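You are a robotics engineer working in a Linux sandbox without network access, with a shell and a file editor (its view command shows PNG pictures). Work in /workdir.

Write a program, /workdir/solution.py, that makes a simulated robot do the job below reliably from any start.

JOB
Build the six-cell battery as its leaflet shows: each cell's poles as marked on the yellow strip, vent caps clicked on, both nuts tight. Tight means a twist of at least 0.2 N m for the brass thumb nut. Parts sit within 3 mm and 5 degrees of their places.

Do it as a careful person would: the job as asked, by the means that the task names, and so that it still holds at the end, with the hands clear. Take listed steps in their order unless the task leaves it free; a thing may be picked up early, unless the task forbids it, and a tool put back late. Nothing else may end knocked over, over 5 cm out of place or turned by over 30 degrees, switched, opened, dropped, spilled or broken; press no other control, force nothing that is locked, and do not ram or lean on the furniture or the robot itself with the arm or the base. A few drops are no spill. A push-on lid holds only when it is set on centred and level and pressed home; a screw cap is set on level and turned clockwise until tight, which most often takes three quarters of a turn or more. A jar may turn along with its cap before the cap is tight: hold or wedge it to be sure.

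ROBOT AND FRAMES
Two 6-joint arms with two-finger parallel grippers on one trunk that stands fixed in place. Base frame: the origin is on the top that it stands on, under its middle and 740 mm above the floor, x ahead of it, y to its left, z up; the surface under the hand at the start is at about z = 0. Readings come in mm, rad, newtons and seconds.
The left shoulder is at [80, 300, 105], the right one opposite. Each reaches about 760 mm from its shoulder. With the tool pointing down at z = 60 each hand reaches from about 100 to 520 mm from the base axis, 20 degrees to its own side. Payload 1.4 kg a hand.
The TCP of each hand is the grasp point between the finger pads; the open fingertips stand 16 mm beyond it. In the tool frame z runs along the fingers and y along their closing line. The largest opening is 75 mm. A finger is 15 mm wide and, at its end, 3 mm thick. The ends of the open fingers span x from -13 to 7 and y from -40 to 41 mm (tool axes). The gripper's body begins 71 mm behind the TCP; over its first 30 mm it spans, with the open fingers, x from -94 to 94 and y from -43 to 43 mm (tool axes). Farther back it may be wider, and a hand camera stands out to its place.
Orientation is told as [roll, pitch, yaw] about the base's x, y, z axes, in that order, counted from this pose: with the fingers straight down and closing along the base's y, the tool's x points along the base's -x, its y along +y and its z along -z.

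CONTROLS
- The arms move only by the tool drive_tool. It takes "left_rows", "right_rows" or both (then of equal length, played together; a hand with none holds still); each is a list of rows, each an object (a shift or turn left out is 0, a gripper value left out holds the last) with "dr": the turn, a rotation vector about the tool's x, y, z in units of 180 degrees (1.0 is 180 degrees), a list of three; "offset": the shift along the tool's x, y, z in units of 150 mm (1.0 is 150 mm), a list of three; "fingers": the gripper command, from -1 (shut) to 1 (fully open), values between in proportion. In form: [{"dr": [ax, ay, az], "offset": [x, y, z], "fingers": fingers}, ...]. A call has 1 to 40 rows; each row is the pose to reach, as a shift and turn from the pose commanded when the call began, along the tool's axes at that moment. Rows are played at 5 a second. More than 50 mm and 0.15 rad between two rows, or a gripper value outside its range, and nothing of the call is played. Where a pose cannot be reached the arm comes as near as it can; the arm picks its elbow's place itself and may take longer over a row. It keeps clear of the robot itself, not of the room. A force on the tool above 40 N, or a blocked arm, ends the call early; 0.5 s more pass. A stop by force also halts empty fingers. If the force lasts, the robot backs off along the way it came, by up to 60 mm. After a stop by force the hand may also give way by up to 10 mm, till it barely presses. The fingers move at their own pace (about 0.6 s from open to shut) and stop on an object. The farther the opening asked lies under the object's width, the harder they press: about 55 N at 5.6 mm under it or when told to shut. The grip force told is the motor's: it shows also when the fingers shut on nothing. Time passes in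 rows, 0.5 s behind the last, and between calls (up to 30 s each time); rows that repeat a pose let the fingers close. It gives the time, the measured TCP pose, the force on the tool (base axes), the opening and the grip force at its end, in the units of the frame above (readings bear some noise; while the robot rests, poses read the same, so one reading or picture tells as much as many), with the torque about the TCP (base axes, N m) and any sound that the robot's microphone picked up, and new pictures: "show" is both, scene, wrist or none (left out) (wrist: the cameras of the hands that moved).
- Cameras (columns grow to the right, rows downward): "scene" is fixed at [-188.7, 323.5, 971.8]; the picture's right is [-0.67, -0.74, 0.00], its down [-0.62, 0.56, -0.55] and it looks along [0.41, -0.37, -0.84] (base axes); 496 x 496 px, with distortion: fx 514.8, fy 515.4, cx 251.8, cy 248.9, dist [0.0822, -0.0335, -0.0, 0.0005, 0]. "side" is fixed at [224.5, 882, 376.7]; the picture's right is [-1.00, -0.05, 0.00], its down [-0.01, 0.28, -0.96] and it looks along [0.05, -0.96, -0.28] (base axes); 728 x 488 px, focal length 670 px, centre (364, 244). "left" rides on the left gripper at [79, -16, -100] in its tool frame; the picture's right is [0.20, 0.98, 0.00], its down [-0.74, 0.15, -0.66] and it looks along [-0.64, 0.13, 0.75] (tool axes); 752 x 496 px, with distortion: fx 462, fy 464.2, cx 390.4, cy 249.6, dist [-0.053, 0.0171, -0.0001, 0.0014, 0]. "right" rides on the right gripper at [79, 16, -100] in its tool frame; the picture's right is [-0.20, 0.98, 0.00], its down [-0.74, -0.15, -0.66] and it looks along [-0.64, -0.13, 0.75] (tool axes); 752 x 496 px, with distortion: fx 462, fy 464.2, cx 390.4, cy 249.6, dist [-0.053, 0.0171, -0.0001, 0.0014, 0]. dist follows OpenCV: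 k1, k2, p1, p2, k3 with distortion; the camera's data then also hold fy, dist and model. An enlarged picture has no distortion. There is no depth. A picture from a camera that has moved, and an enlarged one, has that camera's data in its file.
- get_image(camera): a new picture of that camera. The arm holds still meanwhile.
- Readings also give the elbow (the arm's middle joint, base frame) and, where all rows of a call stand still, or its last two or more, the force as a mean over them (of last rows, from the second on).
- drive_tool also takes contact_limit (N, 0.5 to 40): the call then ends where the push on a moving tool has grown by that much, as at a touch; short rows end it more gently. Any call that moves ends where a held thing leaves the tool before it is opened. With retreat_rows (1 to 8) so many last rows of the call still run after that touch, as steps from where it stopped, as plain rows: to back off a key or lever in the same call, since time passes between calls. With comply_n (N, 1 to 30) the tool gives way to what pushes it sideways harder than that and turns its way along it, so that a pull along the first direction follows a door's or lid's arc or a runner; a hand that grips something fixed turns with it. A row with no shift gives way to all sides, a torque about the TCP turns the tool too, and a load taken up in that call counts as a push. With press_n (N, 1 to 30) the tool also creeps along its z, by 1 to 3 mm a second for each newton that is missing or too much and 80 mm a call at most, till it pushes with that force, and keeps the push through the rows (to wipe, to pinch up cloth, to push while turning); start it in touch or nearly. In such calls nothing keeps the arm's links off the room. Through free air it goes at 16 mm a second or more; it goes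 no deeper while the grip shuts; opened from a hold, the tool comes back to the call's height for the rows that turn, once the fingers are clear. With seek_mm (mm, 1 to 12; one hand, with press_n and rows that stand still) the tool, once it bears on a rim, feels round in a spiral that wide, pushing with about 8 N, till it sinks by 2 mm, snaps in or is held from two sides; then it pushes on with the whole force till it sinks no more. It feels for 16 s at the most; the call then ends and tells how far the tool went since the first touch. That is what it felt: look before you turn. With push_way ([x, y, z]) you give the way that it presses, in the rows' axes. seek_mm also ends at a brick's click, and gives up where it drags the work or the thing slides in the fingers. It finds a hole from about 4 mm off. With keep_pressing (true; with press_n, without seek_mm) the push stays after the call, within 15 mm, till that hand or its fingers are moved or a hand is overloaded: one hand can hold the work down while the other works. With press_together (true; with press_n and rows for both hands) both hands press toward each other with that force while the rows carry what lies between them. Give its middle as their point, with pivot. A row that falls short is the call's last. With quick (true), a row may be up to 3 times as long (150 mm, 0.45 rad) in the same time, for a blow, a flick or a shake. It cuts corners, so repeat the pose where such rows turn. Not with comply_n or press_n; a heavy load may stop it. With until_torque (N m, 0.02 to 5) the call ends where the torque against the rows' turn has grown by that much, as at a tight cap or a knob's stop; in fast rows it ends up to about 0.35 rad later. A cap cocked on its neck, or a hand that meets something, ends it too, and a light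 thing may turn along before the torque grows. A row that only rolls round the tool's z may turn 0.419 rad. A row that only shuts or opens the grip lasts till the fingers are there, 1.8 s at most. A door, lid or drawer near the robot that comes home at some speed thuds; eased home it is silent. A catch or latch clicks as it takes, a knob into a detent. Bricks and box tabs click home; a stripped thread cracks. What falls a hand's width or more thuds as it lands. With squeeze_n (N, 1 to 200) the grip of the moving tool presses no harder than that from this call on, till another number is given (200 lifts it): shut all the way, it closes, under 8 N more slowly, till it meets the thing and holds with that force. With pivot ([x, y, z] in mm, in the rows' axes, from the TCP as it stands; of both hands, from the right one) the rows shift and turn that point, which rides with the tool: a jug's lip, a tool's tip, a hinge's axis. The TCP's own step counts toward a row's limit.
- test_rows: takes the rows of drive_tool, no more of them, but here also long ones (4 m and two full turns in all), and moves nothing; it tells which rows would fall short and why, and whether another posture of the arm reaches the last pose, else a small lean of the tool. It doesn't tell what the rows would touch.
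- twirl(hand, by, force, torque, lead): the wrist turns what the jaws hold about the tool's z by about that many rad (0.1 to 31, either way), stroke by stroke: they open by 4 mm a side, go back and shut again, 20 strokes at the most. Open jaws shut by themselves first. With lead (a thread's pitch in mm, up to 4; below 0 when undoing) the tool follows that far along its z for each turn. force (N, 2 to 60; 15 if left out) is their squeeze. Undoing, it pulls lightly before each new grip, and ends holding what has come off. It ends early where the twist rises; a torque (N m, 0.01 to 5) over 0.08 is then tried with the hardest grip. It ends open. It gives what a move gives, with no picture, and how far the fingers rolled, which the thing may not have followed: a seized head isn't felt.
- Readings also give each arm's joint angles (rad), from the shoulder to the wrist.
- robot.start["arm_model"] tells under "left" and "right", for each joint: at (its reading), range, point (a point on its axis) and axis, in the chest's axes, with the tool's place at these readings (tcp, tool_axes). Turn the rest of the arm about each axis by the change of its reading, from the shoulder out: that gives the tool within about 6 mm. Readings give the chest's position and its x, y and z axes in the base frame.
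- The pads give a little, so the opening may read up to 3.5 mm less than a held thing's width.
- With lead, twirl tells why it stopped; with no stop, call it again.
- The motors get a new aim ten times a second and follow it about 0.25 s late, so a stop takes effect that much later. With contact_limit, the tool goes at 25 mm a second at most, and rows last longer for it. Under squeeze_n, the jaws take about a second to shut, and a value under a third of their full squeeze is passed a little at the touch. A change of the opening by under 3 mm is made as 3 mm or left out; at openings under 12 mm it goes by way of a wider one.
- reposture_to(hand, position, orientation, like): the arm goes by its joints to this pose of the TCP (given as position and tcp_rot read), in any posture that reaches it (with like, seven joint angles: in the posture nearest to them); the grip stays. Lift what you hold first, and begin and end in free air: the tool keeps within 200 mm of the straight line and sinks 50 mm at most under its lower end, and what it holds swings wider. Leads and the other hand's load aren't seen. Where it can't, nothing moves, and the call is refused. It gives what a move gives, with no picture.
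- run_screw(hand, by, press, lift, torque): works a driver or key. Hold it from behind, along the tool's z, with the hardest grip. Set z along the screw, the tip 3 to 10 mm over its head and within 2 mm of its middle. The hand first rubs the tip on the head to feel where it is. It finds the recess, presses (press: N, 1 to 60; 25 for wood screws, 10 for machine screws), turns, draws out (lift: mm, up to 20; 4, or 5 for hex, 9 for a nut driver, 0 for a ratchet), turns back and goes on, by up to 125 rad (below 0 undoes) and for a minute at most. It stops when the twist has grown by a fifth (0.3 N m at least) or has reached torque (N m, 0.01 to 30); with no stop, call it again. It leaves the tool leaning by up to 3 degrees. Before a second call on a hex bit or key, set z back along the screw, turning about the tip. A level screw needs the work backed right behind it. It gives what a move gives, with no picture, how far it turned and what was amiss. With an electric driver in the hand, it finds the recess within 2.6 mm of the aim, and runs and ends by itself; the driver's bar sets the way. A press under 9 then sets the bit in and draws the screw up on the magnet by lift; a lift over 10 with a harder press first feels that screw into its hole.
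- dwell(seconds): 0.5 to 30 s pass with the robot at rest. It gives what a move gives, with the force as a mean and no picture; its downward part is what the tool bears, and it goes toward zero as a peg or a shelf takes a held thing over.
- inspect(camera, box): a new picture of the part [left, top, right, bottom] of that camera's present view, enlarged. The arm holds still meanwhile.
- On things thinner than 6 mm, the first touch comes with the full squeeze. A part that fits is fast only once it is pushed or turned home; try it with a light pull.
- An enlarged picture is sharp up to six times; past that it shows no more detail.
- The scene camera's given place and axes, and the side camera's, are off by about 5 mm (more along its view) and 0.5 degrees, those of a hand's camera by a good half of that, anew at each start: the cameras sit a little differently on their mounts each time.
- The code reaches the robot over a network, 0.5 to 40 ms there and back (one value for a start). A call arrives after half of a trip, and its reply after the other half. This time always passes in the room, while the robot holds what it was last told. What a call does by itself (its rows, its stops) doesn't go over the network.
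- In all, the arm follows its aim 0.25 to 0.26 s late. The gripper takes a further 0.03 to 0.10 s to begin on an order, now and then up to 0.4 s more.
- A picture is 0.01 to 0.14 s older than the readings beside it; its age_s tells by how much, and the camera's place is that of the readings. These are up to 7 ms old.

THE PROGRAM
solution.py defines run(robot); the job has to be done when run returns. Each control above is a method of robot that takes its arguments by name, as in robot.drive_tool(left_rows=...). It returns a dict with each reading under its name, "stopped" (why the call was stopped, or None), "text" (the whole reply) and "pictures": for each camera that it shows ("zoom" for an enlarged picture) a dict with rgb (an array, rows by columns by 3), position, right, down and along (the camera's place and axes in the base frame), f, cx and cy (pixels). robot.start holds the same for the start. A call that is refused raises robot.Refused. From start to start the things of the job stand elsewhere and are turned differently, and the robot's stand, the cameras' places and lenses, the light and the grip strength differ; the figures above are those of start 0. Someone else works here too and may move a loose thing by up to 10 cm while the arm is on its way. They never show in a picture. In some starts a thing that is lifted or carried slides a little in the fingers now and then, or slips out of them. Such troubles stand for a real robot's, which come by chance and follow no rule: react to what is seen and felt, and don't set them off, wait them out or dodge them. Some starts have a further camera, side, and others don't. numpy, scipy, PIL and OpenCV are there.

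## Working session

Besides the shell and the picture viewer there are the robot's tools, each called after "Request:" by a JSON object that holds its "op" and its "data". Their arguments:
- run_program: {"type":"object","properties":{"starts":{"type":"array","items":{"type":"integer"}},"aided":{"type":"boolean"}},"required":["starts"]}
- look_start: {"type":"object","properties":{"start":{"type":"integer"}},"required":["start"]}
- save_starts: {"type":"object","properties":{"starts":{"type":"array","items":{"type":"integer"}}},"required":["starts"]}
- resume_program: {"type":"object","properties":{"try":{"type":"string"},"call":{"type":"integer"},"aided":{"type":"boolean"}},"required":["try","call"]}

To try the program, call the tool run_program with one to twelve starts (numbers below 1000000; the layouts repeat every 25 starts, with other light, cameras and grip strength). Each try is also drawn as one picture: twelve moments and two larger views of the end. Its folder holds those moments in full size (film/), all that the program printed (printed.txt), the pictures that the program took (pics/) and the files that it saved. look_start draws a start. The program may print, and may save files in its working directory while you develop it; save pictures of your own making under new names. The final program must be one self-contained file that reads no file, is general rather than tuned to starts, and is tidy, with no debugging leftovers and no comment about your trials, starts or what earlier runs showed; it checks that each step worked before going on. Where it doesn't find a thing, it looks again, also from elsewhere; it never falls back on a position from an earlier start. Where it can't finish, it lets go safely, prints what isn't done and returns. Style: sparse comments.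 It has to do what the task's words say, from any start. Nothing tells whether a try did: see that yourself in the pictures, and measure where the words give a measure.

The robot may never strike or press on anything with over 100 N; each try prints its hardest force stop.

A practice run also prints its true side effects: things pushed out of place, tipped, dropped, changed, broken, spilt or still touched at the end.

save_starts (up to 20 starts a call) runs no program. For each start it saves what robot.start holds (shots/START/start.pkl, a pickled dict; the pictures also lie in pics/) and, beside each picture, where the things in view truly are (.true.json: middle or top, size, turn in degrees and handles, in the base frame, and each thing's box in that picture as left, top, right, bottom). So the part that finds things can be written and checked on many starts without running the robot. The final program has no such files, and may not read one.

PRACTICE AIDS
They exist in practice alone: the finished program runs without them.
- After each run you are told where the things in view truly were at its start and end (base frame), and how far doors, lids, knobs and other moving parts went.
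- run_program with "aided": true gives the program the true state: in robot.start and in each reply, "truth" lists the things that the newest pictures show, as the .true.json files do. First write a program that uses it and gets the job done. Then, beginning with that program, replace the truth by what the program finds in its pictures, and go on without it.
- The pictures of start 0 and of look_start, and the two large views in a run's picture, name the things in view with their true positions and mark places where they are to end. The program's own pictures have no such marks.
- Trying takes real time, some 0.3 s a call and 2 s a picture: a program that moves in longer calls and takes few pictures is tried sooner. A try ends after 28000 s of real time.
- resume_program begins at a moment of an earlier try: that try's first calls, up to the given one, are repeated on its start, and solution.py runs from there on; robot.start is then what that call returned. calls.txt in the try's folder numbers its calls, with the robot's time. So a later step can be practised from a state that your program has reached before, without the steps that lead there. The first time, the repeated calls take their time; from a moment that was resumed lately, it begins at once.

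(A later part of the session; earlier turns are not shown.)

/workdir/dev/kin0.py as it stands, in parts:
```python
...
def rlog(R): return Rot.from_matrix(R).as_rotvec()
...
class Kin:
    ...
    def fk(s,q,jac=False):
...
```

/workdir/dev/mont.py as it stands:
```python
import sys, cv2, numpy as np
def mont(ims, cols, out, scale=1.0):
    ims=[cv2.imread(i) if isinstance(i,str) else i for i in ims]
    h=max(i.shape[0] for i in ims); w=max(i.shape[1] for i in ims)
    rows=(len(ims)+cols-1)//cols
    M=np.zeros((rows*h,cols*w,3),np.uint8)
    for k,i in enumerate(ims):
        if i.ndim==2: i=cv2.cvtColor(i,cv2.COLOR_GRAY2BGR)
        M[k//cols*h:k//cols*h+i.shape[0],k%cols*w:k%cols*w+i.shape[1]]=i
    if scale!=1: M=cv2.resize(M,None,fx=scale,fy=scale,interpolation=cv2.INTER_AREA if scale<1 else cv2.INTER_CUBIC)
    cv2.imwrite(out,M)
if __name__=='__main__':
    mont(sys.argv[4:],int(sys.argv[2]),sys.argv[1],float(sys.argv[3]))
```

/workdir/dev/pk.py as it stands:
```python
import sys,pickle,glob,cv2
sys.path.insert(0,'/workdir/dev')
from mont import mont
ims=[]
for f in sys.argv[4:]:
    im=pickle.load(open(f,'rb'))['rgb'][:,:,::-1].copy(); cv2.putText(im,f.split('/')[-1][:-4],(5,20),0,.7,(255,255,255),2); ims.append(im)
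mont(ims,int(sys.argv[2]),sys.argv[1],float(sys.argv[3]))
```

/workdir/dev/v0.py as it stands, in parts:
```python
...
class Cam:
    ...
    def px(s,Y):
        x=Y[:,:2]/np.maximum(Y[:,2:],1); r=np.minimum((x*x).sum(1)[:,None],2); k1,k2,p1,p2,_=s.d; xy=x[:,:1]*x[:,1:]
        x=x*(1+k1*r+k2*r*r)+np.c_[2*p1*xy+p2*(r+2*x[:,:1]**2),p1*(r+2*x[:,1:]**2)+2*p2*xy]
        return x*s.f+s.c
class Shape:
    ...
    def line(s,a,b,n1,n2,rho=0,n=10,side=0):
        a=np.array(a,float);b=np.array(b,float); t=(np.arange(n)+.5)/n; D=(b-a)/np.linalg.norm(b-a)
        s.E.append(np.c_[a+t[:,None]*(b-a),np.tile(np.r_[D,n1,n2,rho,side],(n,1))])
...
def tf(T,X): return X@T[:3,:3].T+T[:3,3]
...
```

View /workdir/dev/m1.png

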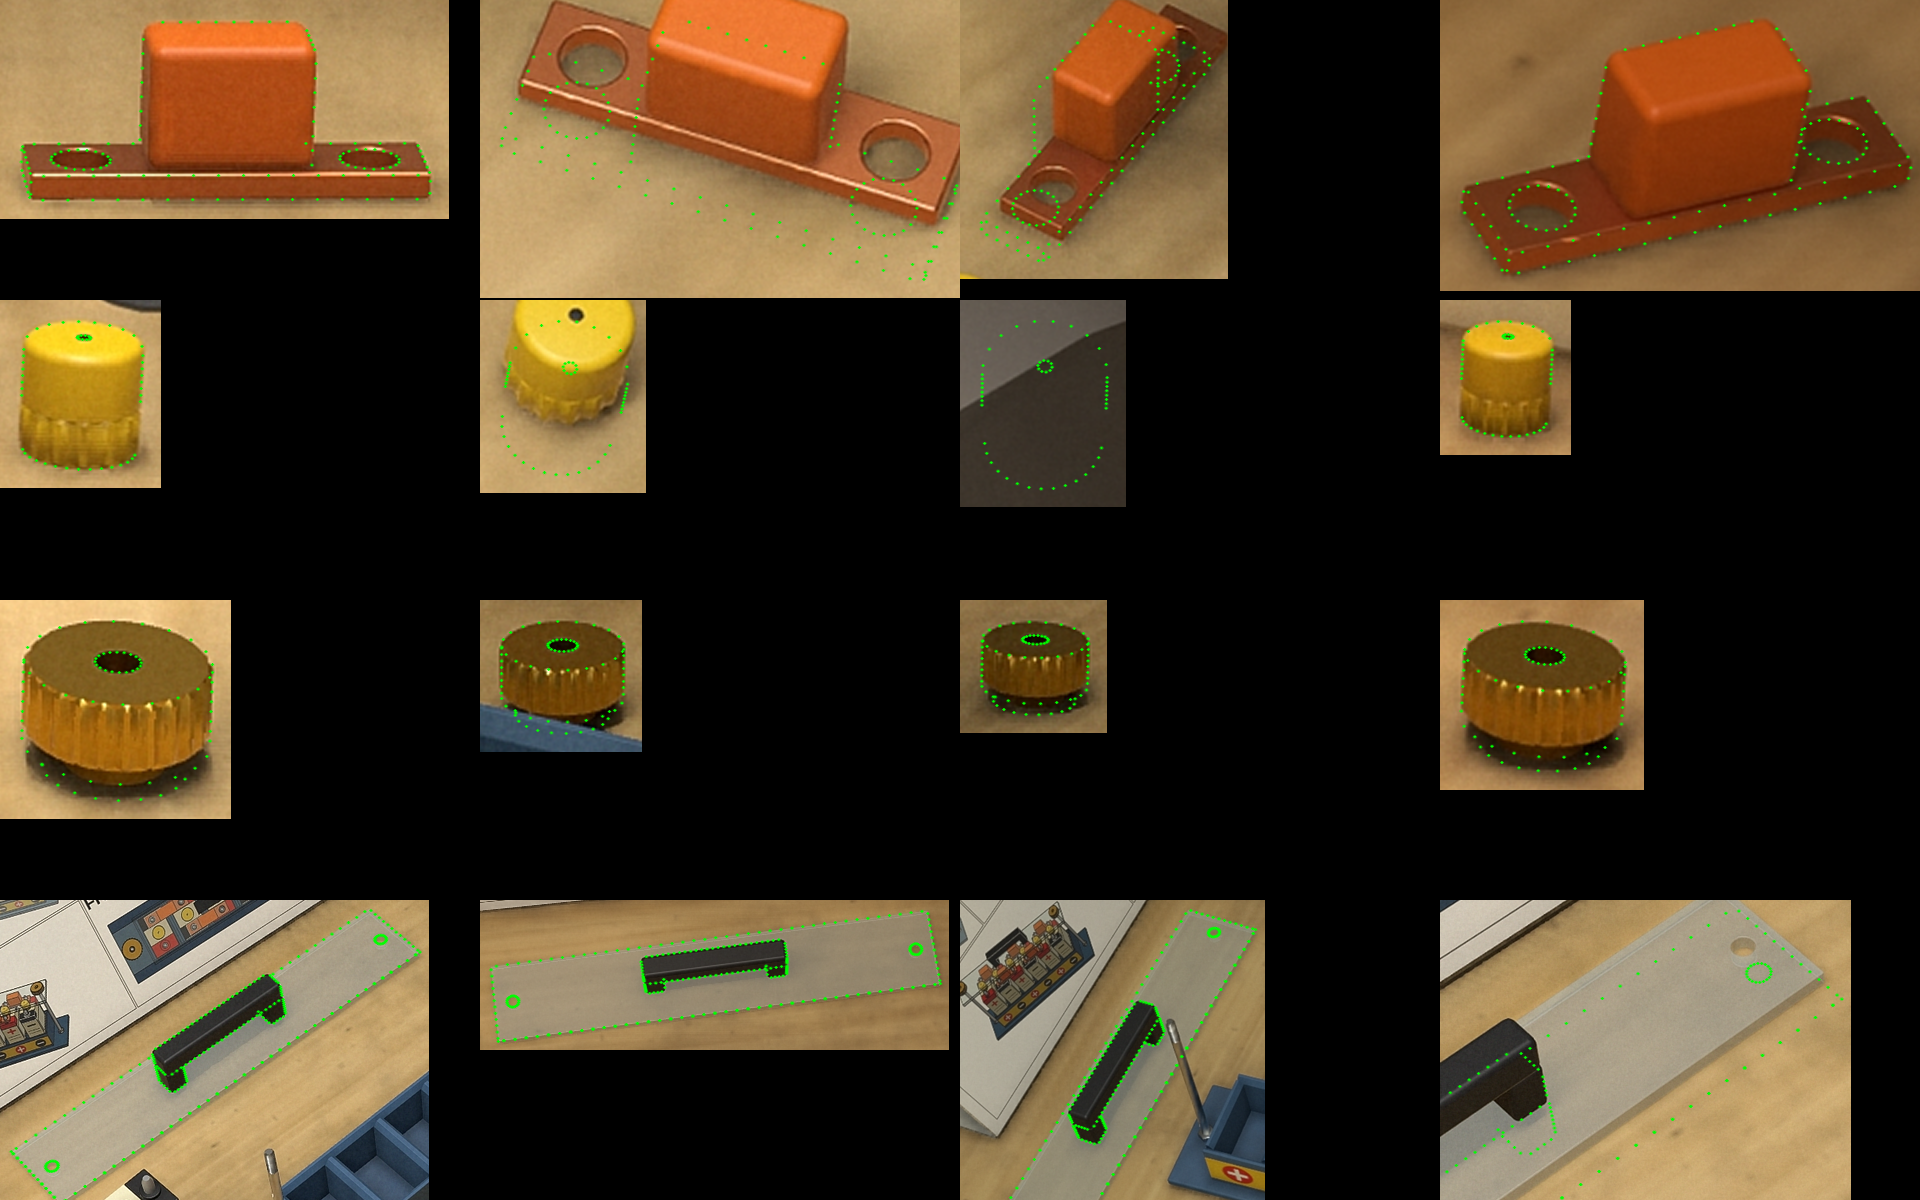

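```bash
cd /workdir
cat > src/10_geometry.py <<'E'
"""Builds the six-cell battery: cells, vent caps, links, cover and thumb nuts, in the leaflet's order."""
import cv2
import numpy as np

cv2.setNumThreads(1)
X, Y, Z = np.eye(3)
DEG = np.pi / 180


# ---------------------------------------------------------------- geometry

def turn(v):
    return cv2.Rodrigues(np.asarray(v, float))[0]


def turn_of(R):
    return cv2.Rodrigues(np.ascontiguousarray(R[:3, :3]))[0].ravel()


def pose(p=(0, 0, 0), R=None):
    T = np.eye(4)
    T[:3, 3] = p
    if R is not None:
        T[:3, :3] = R
    return T


def flat(x, y, yaw=0.0, z=0.0):
    return pose((x, y, z), turn(Z * yaw))


def yaw_of(T):
    return np.arctan2(T[1, 0] - T[0, 1], T[0, 0] + T[1, 1])


def inv(T):
    return pose(-T[:3, :3].T @ T[:3, 3], T[:3, :3].T)


def move(T, P):
    return np.asarray(P) @ T[:3, :3].T + T[:3, 3]


def nudge(v):
    return pose(v[:3], turn(v[3:]))


def nudge_of(T):
    return np.r_[T[:3, 3], turn_of(T)]


def skew(v):
    return np.array([[0, -v[2], v[1]], [v[2], 0, -v[0]], [-v[1], v[0], 0]])


def adjoint(T):
    """Carries a small nudge in frame T over to the frame that T is given in."""
    A = np.zeros((6, 6))
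    A[:3, :3] = A[3:, 3:] = T[:3, :3]
    A[:3, 3:] = skew(T[:3, 3]) @ T[:3, :3]
    return A


def spread(mm, deg):
    return np.diag(np.r_[np.broadcast_to(mm, 3), np.broadcast_to(deg, 3) * DEG] ** 2)


def norm(v):
    return np.linalg.norm(v, axis=-1)


def unit(v):
    return v / (norm(v)[..., None] + 1e-12)


def wrap(a):
    return (a + np.pi) % (2 * np.pi) - np.pi


def lean(T):
    return np.arccos(np.clip(T[2, 2], -1, 1))


def square(R):
    u, _, v = np.linalg.svd(R)
    return u @ v


def spin(axis, a):
    """Rotations about one base axis, for an array of angles."""
    R = np.zeros(np.shape(a) + (3, 3))
    i, j = (axis + 1) % 3, (axis + 2) % 3
    R[..., axis, axis] = 1
    R[..., i, i] = R[..., j, j] = np.cos(a)
    R[..., j, i] = np.sin(a)
    R[..., i, j] = -R[..., j, i]
    return R


DOWN = np.diag([-1.0, 1, -1])


class Chain:
    """An arm's kinematics. Joints: slew, shoulder, elbow, wrist pitch, wrist lean, roll."""
    UPPER, FORE, CRANK, WRIST, OUT = 264.0, 245.0, 60.0, 74.0, 20.0
    TIP = np.array([44.0, 0, 166.25])
    USED = [0, 1, 3, 4, 5, 6]

    def __init__(self, model, chest):
        axis = np.array(model['axis'])[self.USED]
        self.base = np.r_[model['point'][0][:2], round(chest[2])]
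        s = np.sign(axis[0, 2])
        self.sign = np.array([s, 1, 1, 1, -s, -s])
        self.zero = np.array([0, 0, 0, 0, np.pi / 2, 0])
        ends = (np.array(model['range'])[self.USED].T - self.zero) * self.sign
        self.low, self.high = ends.min(0), ends.max(0)

    def joints(self, reading):
        return (np.array(reading)[self.USED] - self.zero) * self.sign

    def links(self, q):
        """Shoulder, elbow, wrist pitch and wrist points, and the tool pose."""
        a, b, c, d, e, g = np.moveaxis(q, -1, 0)
        r = np.cumsum([self.OUT + 0 * a, self.UPPER * np.sin(b),
                       self.FORE * np.sin(b + c) - self.CRANK * np.cos(b + c), self.WRIST * np.sin(b + c + d)], 0)
        z = np.cumsum([0 * a, self.UPPER * np.cos(b),
                       self.FORE * np.cos(b + c) + self.CRANK * np.sin(b + c), self.WRIST * np.cos(b + c + d)], 0)
        points = np.stack([r * np.cos(a), r * np.sin(a), z], -1) + self.base
        T = np.zeros(np.shape(a) + (4, 4))
        T[..., :3, :3] = spin(2, a) @ spin(1, b + c + d - np.pi) @ spin(0, e) @ spin(2, g) @ DOWN
        T[..., :3, 3] = points[3] + T[..., :3, :3] @ self.TIP
        T[..., 3, 3] = 1
        return points, T

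    def tool(self, q):
        return self.links(q)[1]

    def jacobian(self, q):
        """The tool's nudge, in its own axes, per joint turn."""
        points, T = self.links(q)
        side = spin(2, q[0])[:, 1]
        axes = np.array([Z, side, side, side, spin(2, q[0]) @ spin(1, q[1:4].sum() - np.pi)[:, 0], -T[:3, 2]])
        arms = T[:3, 3] - np.vstack([self.base, points, points[3]])
        return np.vstack([T[:3, :3].T @ np.cross(axes, arms).T, T[:3, :3].T @ axes.T])

    def solve(self, T):
        """Joint angles for tool poses, and how far (rad) they stay within the joints' ranges."""
        w = T[..., :3, 3] - T[..., :3, :3] @ self.TIP - self.base
        a = np.arctan2(w[..., 1], w[..., 0])
        M = spin(2, -a) @ T[..., :3, :3] @ DOWN
        pitch = np.arctan2(M[..., 0, 2], M[..., 2, 2])
        r = norm(w[..., :2]) - self.OUT + self.WRIST * np.sin(pitch)
        z = w[..., 2] + self.WRIST * np.cos(pitch)
        fore = np.hypot(self.FORE, self.CRANK)
        cos = (r * r + z * z - self.UPPER ** 2 - fore ** 2) / (2 * self.UPPER * fore)
        bend = np.arccos(np.clip(cos, -1, 1))
        b = np.arctan2(r, z) - np.arctan2(fore * np.sin(bend), self.UPPER + fore * np.cos(bend))
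        c = bend + np.arctan2(self.CRANK, self.FORE)
        q = np.stack([a, b, c, pitch + np.pi - b - c, np.arcsin(np.clip(-M[..., 1, 2], -1, 1)),
                      np.arctan2(M[..., 1, 0], M[..., 1, 1])], -1)
        return q, np.minimum(self.room(q), 2 * (0.95 - cos))

    def room(self, q):
        return np.minimum(q - self.low, self.high - q).min(-1)
E
cat > dev/t1.py <<'E'
import sys,pickle; sys.path.insert(0,'dev')
import kin0
exec(open('src/10_geometry.py').read())
np.set_printoptions(precision=3,suppress=True,linewidth=150)
s=pickle.load(open('shots/6/start.pkl','rb'))
for h in('left','right'):
    k=kin0.Kin(s,h); c=Chain(s['arm_model'][h],s['chest position']); print(c.low,c.high,c.base)
    for i in range(4):
        q=np.random.uniform([-1,-.5,.6,-1,-1,-2],[1,1,2.5,1.5,1,2]); T=c.tool(q); q2,m=c.solve(T)
        J=np.array([nudge_of(inv(T)@c.tool(q+1e-4*e))/1e-4 for e in np.eye(6)]).T
        print(nudge_of(inv(T)@k.fk(q*c.sign+c.zero)),abs(q2-q).max(),m,abs(J-c.jacobian(q)).max())
E
python3 dev/t1.py
cat > dev/ex1.py <<'E'
import pickle, time
np.set_printoptions(precision=2,suppress=True,linewidth=170)
LOG=[]
class XArm:
    def __init__(s,robot,h,start=None):
        st=start or robot.start
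        s.r=robot; s.h=h; s.k=Chain(st['arm_model'][h],st['chest position']); s.last=robot.start; s.c=s.q(); s.f=1
    def q(s): return s.k.joints(s.last[s.h+'_joint angles'])
    def log(s,r,tag=''):
        s.last=r; d={k:v for k,v in r.items() if k not in('pictures','scene','left','right','side','zoom','text')}; d.update(tag=tag,c=s.c.copy(),q=s.q(),hand=s.h); LOG.append(d)
    def rows(s,Q,f=None,tag='',**kw):
        if f is not None: s.f=f
        I=inv(s.k.tool(s.c)); rows=[]
        for q in Q:
            D=nudge_of(I@s.k.tool(q)); rows.append(dict(dr=(D[3:]/np.pi).tolist(),offset=(D[:3]/150).tolist(),fingers=s.f))
        r=s.r.drive_tool(**{s.h+'_rows':rows},**kw); s.c=np.array(Q[-1]); s.log(r,tag); return r
    def go(s,q,hold=2,**kw):
        n=2
        while 1:
            Q=s.c+(q-s.c)*np.linspace(0,1,n)[:,None]; T=s.k.tool(Q); D=np.array([nudge_of(inv(a)@b) for a,b in zip(T,T[1:])])
            if norm(D[:,:3]).max()<45 and norm(D[:,3:]).max()<.145: break
            n+=1
        Q=list(Q[1:])+[q]*hold
        for i in range(0,len(Q),40): r=s.rows(Q[i:i+40],**kw)
        return r
    def to(s,T,**kw):
        q,m=s.k.solve(T)
        if m<0: print('unreach',T[:3,3],m); return
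        return s.go(q,**kw)
    def pic(s,tag,cam=None,box=None):
        cam=cam or s.h
        r=s.r.get_image(camera=cam) if box is None else s.r.inspect(camera=cam,box=box)
        p=list(r['pictures'].values())[0]; d=dict(p); d.update(tag=tag,cam=cam,read={k:v for k,v in s.last.items() if k.startswith(('left_','right_','time'))},c=s.c.copy(),q=s.q(),hand=s.h)
        pickle.dump(d,open(tag+'.pkl','wb')); return p
def TP(p,tilt=0,az=0,roll=0,side=0):
    return pose(p,spin(2,az*DEG)@spin(1,-tilt*DEG)@spin(0,side*DEG)@spin(2,roll*DEG)@DOWN)
def proj(p,P):
    C=np.c_[p['right'],p['down'],p['along']]; Q=(np.atleast_2d(P)-p['position'])@C; x=Q[:,:2]/Q[:,2:]
    d=p.get('dist',np.zeros(5)); r2=(x**2).sum(1)[:,None]; x=x*(1+d[0]*r2+d[1]*r2**2)
    return x*[p['f'],p.get('fy',p['f'])]+[p['cx'],p['cy']], Q[:,2]
def zoom(A,tag,cam,p,P,size):
    u,z=proj(p,P); r=size/2*p['f']/z[0]; h,w=p['rgb'].shape[:2]; a=w/h
    r=min(r,h/2-1); x=np.clip(u[0,0],r*a,w-r*a); y=np.clip(u[0,1],r,h-r)
    return A.pic(tag,cam,[int(x-r*a),int(y-r),int(x+r*a),int(y+r)])
E
cat > dev/e4.py <<'E'
def run(robot):
    S=robot.start['pictures']; tr=robot.start['truth']; pickle.dump(tr,open('truth.pkl','wb'))
    car=[t for t in tr if 'carrier' in t['name']][0]; C=flat(*car['centre'][:2],car['yaw']*DEG)
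    A={h:XArm(robot,h) for h in('left','right')}; rng=np.random.default_rng(1)
    park={'left':np.array([1.2,0,1.3,1.2,0,0]),'right':np.array([-.9,-.2,1.5,1.2,0,0])}
    for h,a in A.items():
        T=a.k.tool(a.c); a.to(pose(T[:3,3]+[0,0,40],turn(T[:3,1]*-.25)@T[:3,:3]),hold=0); q=a.c.copy(); q[1:]=park[h][1:]; a.go(q,hold=0); a.go(park[h])
    a=A['left']; a.to(TP([250,330,190],20,0,0))
    for f in (1,.33,-.15,-.55,-1):
        a.rows([a.c]*4,f=f); a.pic(f'fin_left{f}')
    for k,(f,ro) in enumerate([(1,0),(-1,0),(-1,90),(1,90),(1,-90)]):
        a.to(TP([280,300,180],12,0,ro),f=f); zoom(a,f'grip{k}','side',S['side'],[280,300,260],260); zoom(a,f'tip{k}','side',S['side'],[280,300,210],130)
    a.go(park['left'],f=1)
    for h,a in A.items():
        Q=[]
        if h=='right':
            for f in (1,.33,-.15,-.55,-1):
                a.rows([a.c]*4,f=f); a.pic(f'fin_right{f}')
        cam=pose([79,16 if h=='right' else -16,-100],np.array([[-.2,.98,0],[-.74,-.15,-.66],[-.64,-.13,.75]]).T*(1 if h=='right' else np.array([[-1,1,1],[1,-1,-1],[-1,1,1]])))
        while len(Q)<22:
            q=rng.uniform([-1.6,-.6,.6,-.5,-.8,-1.9],[1.6,1.2,2.5,1.5,.8,1.9]); T=a.k.tool(q)
            if not(175<T[2,3]<240 and T[2,2]<-.7 and T[0,3]>170 and T[0,3]<430): continue
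            if move(T,[[-94,43,-71],[-94,-43,-71],[79,0,-100],[0,40,16],[0,-40,16]])[:,2].min()<160: continue
            P=move(inv(T@cam)@C,[[x,0,30] for x in np.linspace(-120,120,9)]); u=P[:,:2]/P[:,2:]
            if ((abs(u[:,0])<.75)&(u[:,1]>-.5)&(u[:,1]<-.1)&(P[:,2]>0)&(P[:,2]<420)).sum()<4: continue
            Q.append(q)
        Q.sort(key=lambda q:q[5]); Q=Q[::2]+Q[1::2][::-1]
        for k,q in enumerate(Q):
            a.go(q,f=1); a.pic(f'{h}{k:02d}')
            if k%4==0:
                a.go(q+rng.choice([-1,1],6)*.04,hold=0); a.go(q); a.pic(f'{h}{k:02d}b')
        a.go(park[h])
    pickle.dump(LOG,open('log.pkl','wb'))
E
cat src/10_geometry.py dev/ex1.py dev/e4.py > solution.py
```

```text
[-3.019 -1.536  0.035 -1.536 -1.536 -2.059] [2.583 2.059 3.054 1.536 1.536 2.059] [ 60. 300. 105.]
[ 0.046 -0.058  0.09   0.     0.     0.   ] 8.881784197001252e-16 0.741441270657418 0.023635714349381942
[ 0.055 -0.077  0.063  0.     0.    -0.   ] 4.440892098500626e-16 0.5597386151628814 0.027140382345791636
[-0.004 -0.056  0.036 -0.     0.     0.   ] 2.220446049250313e-16 0.27597688600986237 0.016712156318082094
[ 0.055 -0.063  0.044  0.     0.    -0.   ] 2.220446049250313e-16 0.7030587636301269 0.022284973777559003
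[-2.583 -1.536  0.035 -1.536 -1.536 -2.059] [3.019 2.059 3.054 1.536 1.536 2.059] [  60. -300.  105.]
[-0.025 -0.007  0.033  0.    -0.     0.   ] 2.220446049250313e-16 0.5444046368360813 0.015498009234960364
[ 0.071 -0.092  0.042 -0.    -0.     0.   ] 1.1102230246251565e-16 0.12541808421330436 0.01705154053406943
[ 0.039 -0.007  0.058  0.     0.    -0.   ] 2.220446049250313e-15 0.03829347031157404 0.031395652408178876
[ 0.108 -0.113  0.013 -0.    -0.     0.   ] 4.440892098500626e-16 0.5834927594977934 0.017381629923704622
```

Request:
{"op": "run_program", "data": {"starts": [0,10], "aided": true}}

```text
start 0: the program ran to its end; ended at 191 s after 169 calls; force stops 0; side effects: none; picture: runs/007_start0/film.png
truly, at the start (base frame, mm): blue cell carrier middle [319.0, -90.0, 72.0], turned 93.0 degrees; wet cell middle [367.0, 122.0, 53.0], turned -175.0 degrees; wet cell middle [129.0, 196.0, 53.0], turned 57.0 degrees; wet cell middle [242.0, 135.0, 53.0], turned -40.0 degrees; wet cell middle [269.0, 217.0, 53.0], turned 35.0 degrees; wet cell middle [416.0, 308.0, 53.0], turned -20.0 degrees; wet cell middle [482.0, 232.0, 53.0], turned 43.0 degrees; cell link middle [535.0, -393.0, 12.0], turned -148.0 degrees; cell link middle [227.0, -106.0, 12.0], turned -152.0 degrees; cell link middle [445.0, -243.0, 12.0], turned -75.0 degrees; cell link middle [163.0, -200.0, 12.0], turned -176.0 degrees; cell link middle [272.0, -395.0, 12.0], turned 106.0 degrees; clear cover middle [484.0, -23.0, 20.0], turned -89.0 degrees; vent cap middle [103.0, -143.0, 8.0], turned -5.0 degrees; vent cap middle [246.0, -461.0, 8.0], turned 118.0 degrees; vent cap middle [565.0, -313.0, 8.0], turned 145.0 degrees
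truly, at the end (base frame, mm): blue cell carrier middle [319.0, -90.0, 72.0], turned 93.0 degrees; wet cell middle [367.0, 122.0, 53.0], turned -175.0 degrees; wet cell middle [129.0, 196.0, 53.0], turned 57.0 degrees; wet cell middle [242.0, 135.0, 53.0], turned -40.0 degrees; wet cell middle [269.0, 217.0, 53.0], turned 35.0 degrees; wet cell middle [416.0, 308.0, 53.0], turned -20.0 degrees; wet cell middle [482.0, 232.0, 53.0], turned 43.0 degrees; cell link middle [535.0, -393.0, 12.0], turned -148.0 degrees; cell link middle [227.0, -106.0, 12.0], turned -152.0 degrees; cell link middle [445.0, -243.0, 12.0], turned -75.0 degrees; cell link middle [163.0, -200.0, 12.0], turned -176.0 degrees; cell link middle [272.0, -395.0, 12.0], turned 106.0 degrees; clear cover middle [484.0, -23.0, 20.0], turned -89.0 degrees; vent cap middle [103.0, -143.0, 8.0], turned -5.0 degrees; vent cap middle [246.0, -461.0, 8.0], turned 118.0 degrees; vent cap middle [565.0, -313.0, 8.0], turned 145.0 degrees

start 10: the program ran to its end; ended at 174 s after 169 calls; force stops 1, the hardest at 47 N; side effects: none; picture: runs/007_start10/film.png
truly, at the start (base frame, mm): blue cell carrier middle [345.0, -23.0, 72.0], turned -90.0 degrees; wet cell middle [41.0, 137.0, 53.0], turned -130.0 degrees; wet cell middle [160.0, -16.0, 53.0], turned -58.0 degrees; wet cell middle [239.0, 5.0, 53.0], turned -126.0 degrees; wet cell middle [544.0, 210.0, 53.0], turned -135.0 degrees; wet cell middle [300.0, 334.0, 53.0], turned 84.0 degrees; wet cell middle [399.0, 397.0, 53.0], turned -142.0 degrees; cell link middle [400.0, -389.0, 12.0], turned 54.0 degrees; cell link middle [245.0, -302.0, 12.0], turned -168.0 degrees; cell link middle [339.0, -221.0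, 12.0], turned 143.0 degrees; cell link middle [586.0, -357.0, 12.0], turned -59.0 degrees; cell link middle [403.0, -298.0, 12.0], turned -178.0 degrees; clear cover middle [434.0, -28.0, 20.0], turned -90.0 degrees; vent cap middle [394.0, -226.0, 8.0], turned 100.0 degrees; vent cap middle [172.0, -413.0, 8.0], turned -127.0 degrees; vent cap middle [349.0, -362.0, 8.0], turned 148.0 degrees
truly, at the end (base frame, mm): blue cell carrier middle [345.0, -23.0, 72.0], turned -90.0 degrees; wet cell middle [41.0, 137.0, 53.0], turned -130.0 degrees; wet cell middle [160.0, -16.0, 53.0], turned -58.0 degrees; wet cell middle [239.0, 5.0, 53.0], turned -126.0 degrees; wet cell middle [544.0, 210.0, 53.0], turned -135.0 degrees; wet cell middle [300.0, 334.0, 53.0], turned 84.0 degrees; wet cell middle [399.0, 397.0, 53.0], turned -142.0 degrees; cell link middle [400.0, -389.0, 12.0], turned 54.0 degrees; cell link middle [245.0, -302.0, 12.0], turned -168.0 degrees; cell link middle [339.0, -221.0, 12.0], turned 143.0 degrees; cell link middle [586.0, -357.0, 12.0], turned -59.0 degrees; cell link middle [403.0, -298.0, 12.0], turned -178.0 degrees; clear cover middle [434.0, -28.0, 20.0], turned -90.0 degrees; vent cap middle [394.0, -226.0, 8.0], turned 100.0 degrees; vent cap middle [172.0, -413.0, 8.0], turned -127.0 degrees; vent cap middle [349.0, -362.0, 8.0], turned 148.0 degrees
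```

```bash
cd /workdir; python3 - <<'E'
import pickle
L=pickle.load(open('runs/007_start10/log.pkl','rb'))
for i,d in enumerate(L):
    if d['stopped']: print(i,d['hand'],d['stopped'],d[d['hand']+'_position'],d['q'].round(2),d['c'].round(2),d[d['hand']+'_wrist_force'])
E
D=runs/007_start0; python3 dev/pk.py dev/m1.png 3 0.88 $D/grip[0134].pkl $D/tip[012].pkl $D/fin_right-1.pkl $D/fin_right-0.55.pkl
```

```text
5 right stopped in row 8 (right hand): the force on the tool passed its limit at 47 N (the readings are from after the stop); the commanded pose is now the measured one [319.2, -416.4, 283.2] [-0.62 -0.22  1.49  1.24  0.4   0.17] [-0.9 -0.2  1.5  1.2  0.   0. ] [-0.1, 0.6, -0.2]
```

View /workdir/dev/m1.png

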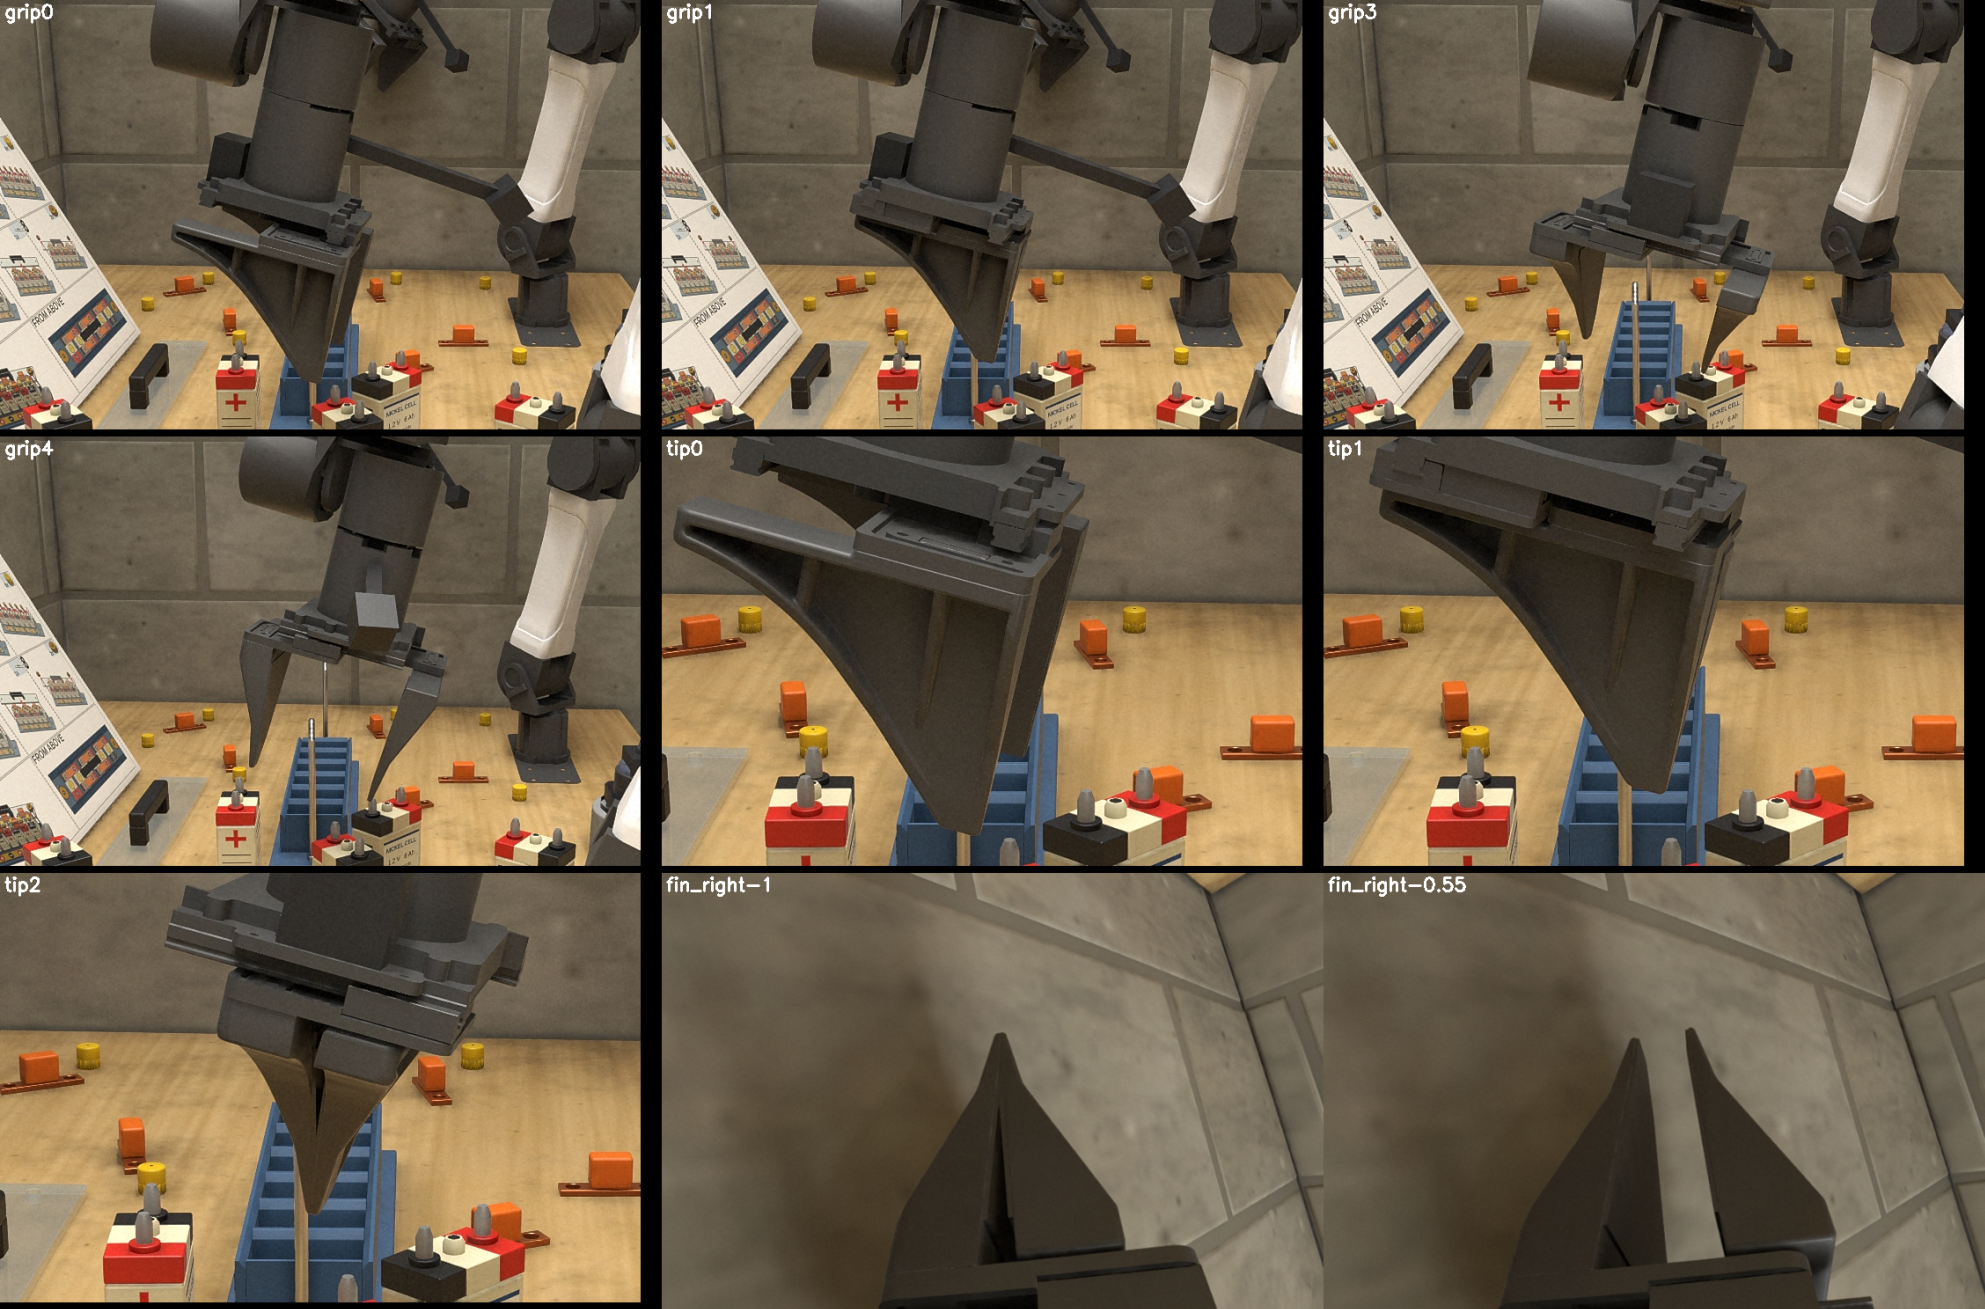

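```bash
cd /workdir; cat > dev/top.py <<'E'
import sys,pickle; sys.path.insert(0,'/workdir/dev')
from v0 import *
from mont import mont
def top(c,sc=.4):
    xs=np.arange(900,-200,-1/sc); ys=np.arange(800,-900,-1/sc); G=np.stack(np.meshgrid(xs,ys,indexing='ij'),-1); P=np.c_[G.reshape(-1,2),np.zeros(G.size//2)]
    u=c.px(tf(inv(c.T),P)).reshape(G.shape).astype(np.float32); im=cv2.remap(c.rgb[:,:,::-1].copy(),u[...,0],u[...,1],cv2.INTER_LINEAR)
    for x in range(-200,900,100): cv2.line(im,(0,int((900-x)*sc)),(8,int((900-x)*sc)),(255,255,255)); cv2.putText(im,str(x),(8,int((900-x)*sc)+3),0,.3,(255,255,255))
    for y in range(-800,800,100): cv2.line(im,(int((800-y)*sc),0),(int((800-y)*sc),8),(255,255,255)); cv2.putText(im,str(y),(int((800-y)*sc)-12,18),0,.3,(255,255,255))
    return im
I=[]
for i in(10,15,18,6,13,12):
    s=pickle.load(open(f'/workdir/shots/{i}/start.pkl','rb')); I.append(top(Cam(s['pictures']['scene'])))
mont(I,3,'/workdir/dev/m1.png',.95)
E
python3 dev/top.py
```

```text
(no output)
```

View /workdir/dev/m1.png

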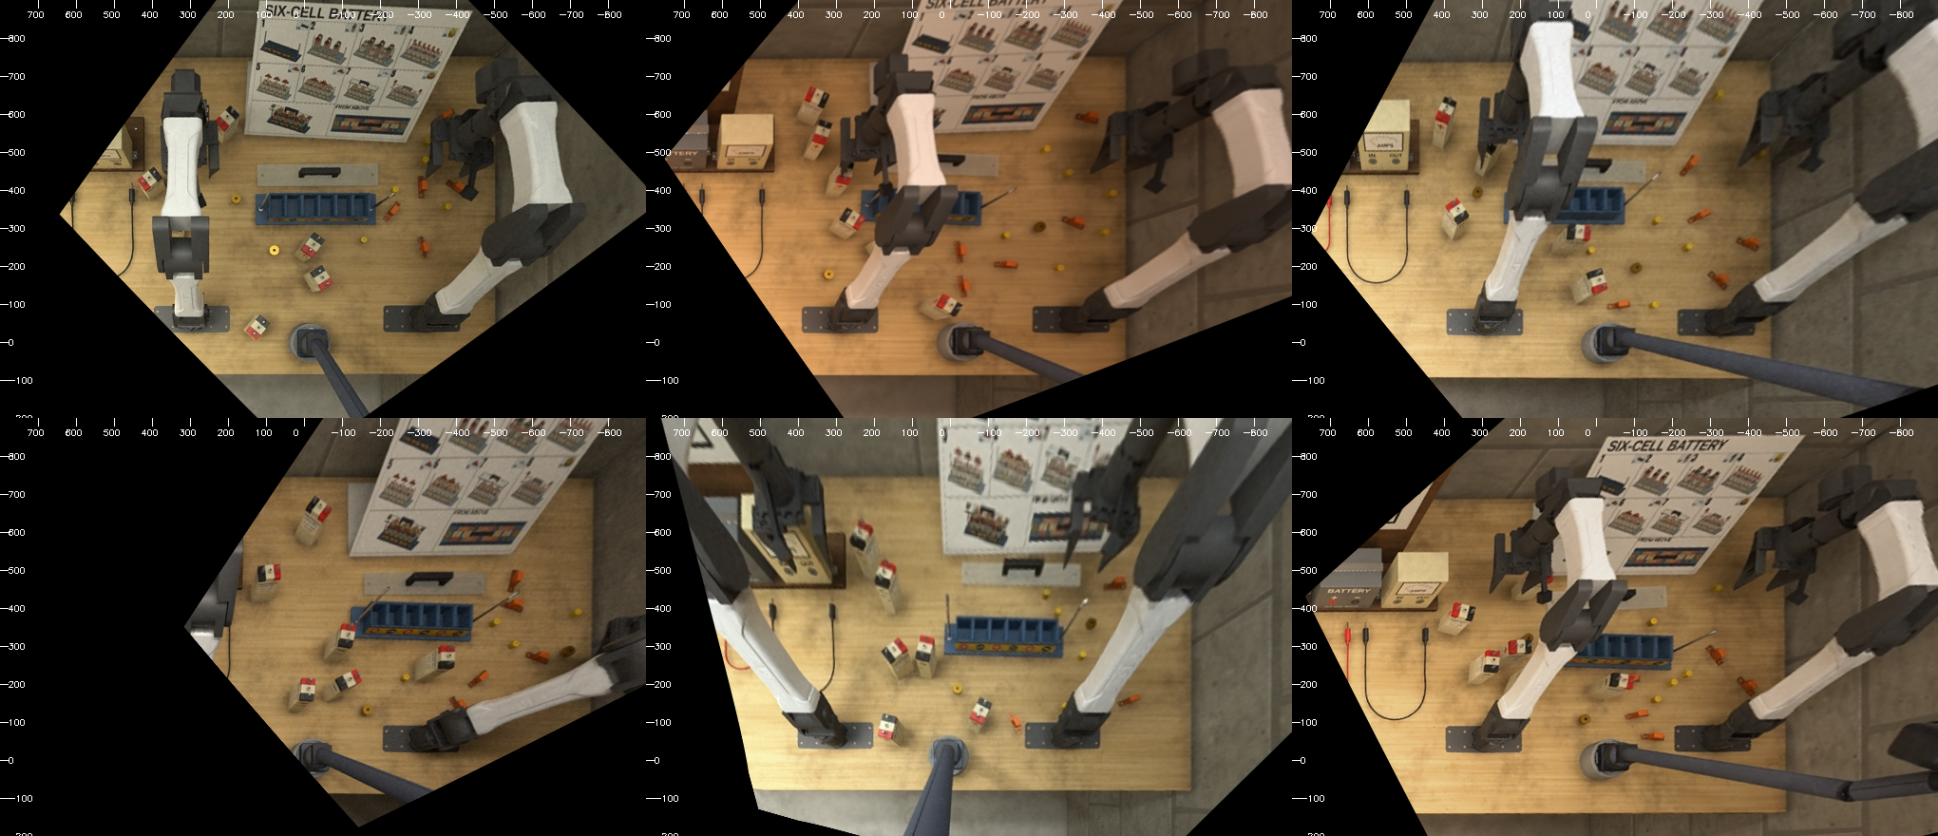

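```bash
cd /workdir; cat > dev/fin0.py <<'E'
import sys,pickle; sys.path.insert(0,'/workdir/dev')
from v0 import *
from mont import mont
np.set_printoptions(precision=2,suppress=True,linewidth=150)
I=[]
for h in('left','right'):
    Xs=[]; ims=[]
    for i in range(25):
        s=pickle.load(open(f'/workdir/shots/{i}/start.pkl','rb')); c=Cam(s['pictures'][h]); Xh=inv(pose(s,h))@c.T; Xs.append(Xh); ims.append(c.rgb.astype(float).mean(2))
    Xs=np.array(Xs); Rm=Rot.from_matrix(Xs[:,:3,:3]).mean().as_matrix()
    print(h,Xs[:,:3,3].mean(0),Xs[:,:3,3].std(0),np.round(Rm,4).tolist(),np.degrees([rlog(Rm.T@x[:3,:3]) for x in Xs]).std(0))
    I.append(np.clip(np.mean(ims,0)*1.6,0,255).astype(np.uint8))
for f in('fin_left1','fin_left-0.15','fin_left-0.55','fin_left-1'):
    d=pickle.load(open(f'/workdir/runs/007_start0/{f}.pkl','rb')); print(d['read']['left_grip_width'],d['read']['left_grip_force']); I.append(d['rgb'][:,:,::-1])
mont(I[:2],2,'/workdir/dev/m1.png',1.2)
E
python3 dev/fin0.py
```

```text
left [ 78.75 -16.29 -99.56] [0.66 0.75 0.18] [[0.2029, -0.7386, -0.6429], [0.9792, 0.153, 0.1332], [-0.0, -0.6565, 0.7543]] [0.06 0.05 0.07]
right [ 78.54  16.41 -99.8 ] [1.18 1.15 0.17] [[-0.2029, -0.7386, -0.6429], [0.9792, -0.153, -0.1333], [0.0001, -0.6566, 0.7543]] [0.05 0.05 0.08]
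74.9 0.1
31.9 0.1
17.0 0.0
0.0 42.5
```

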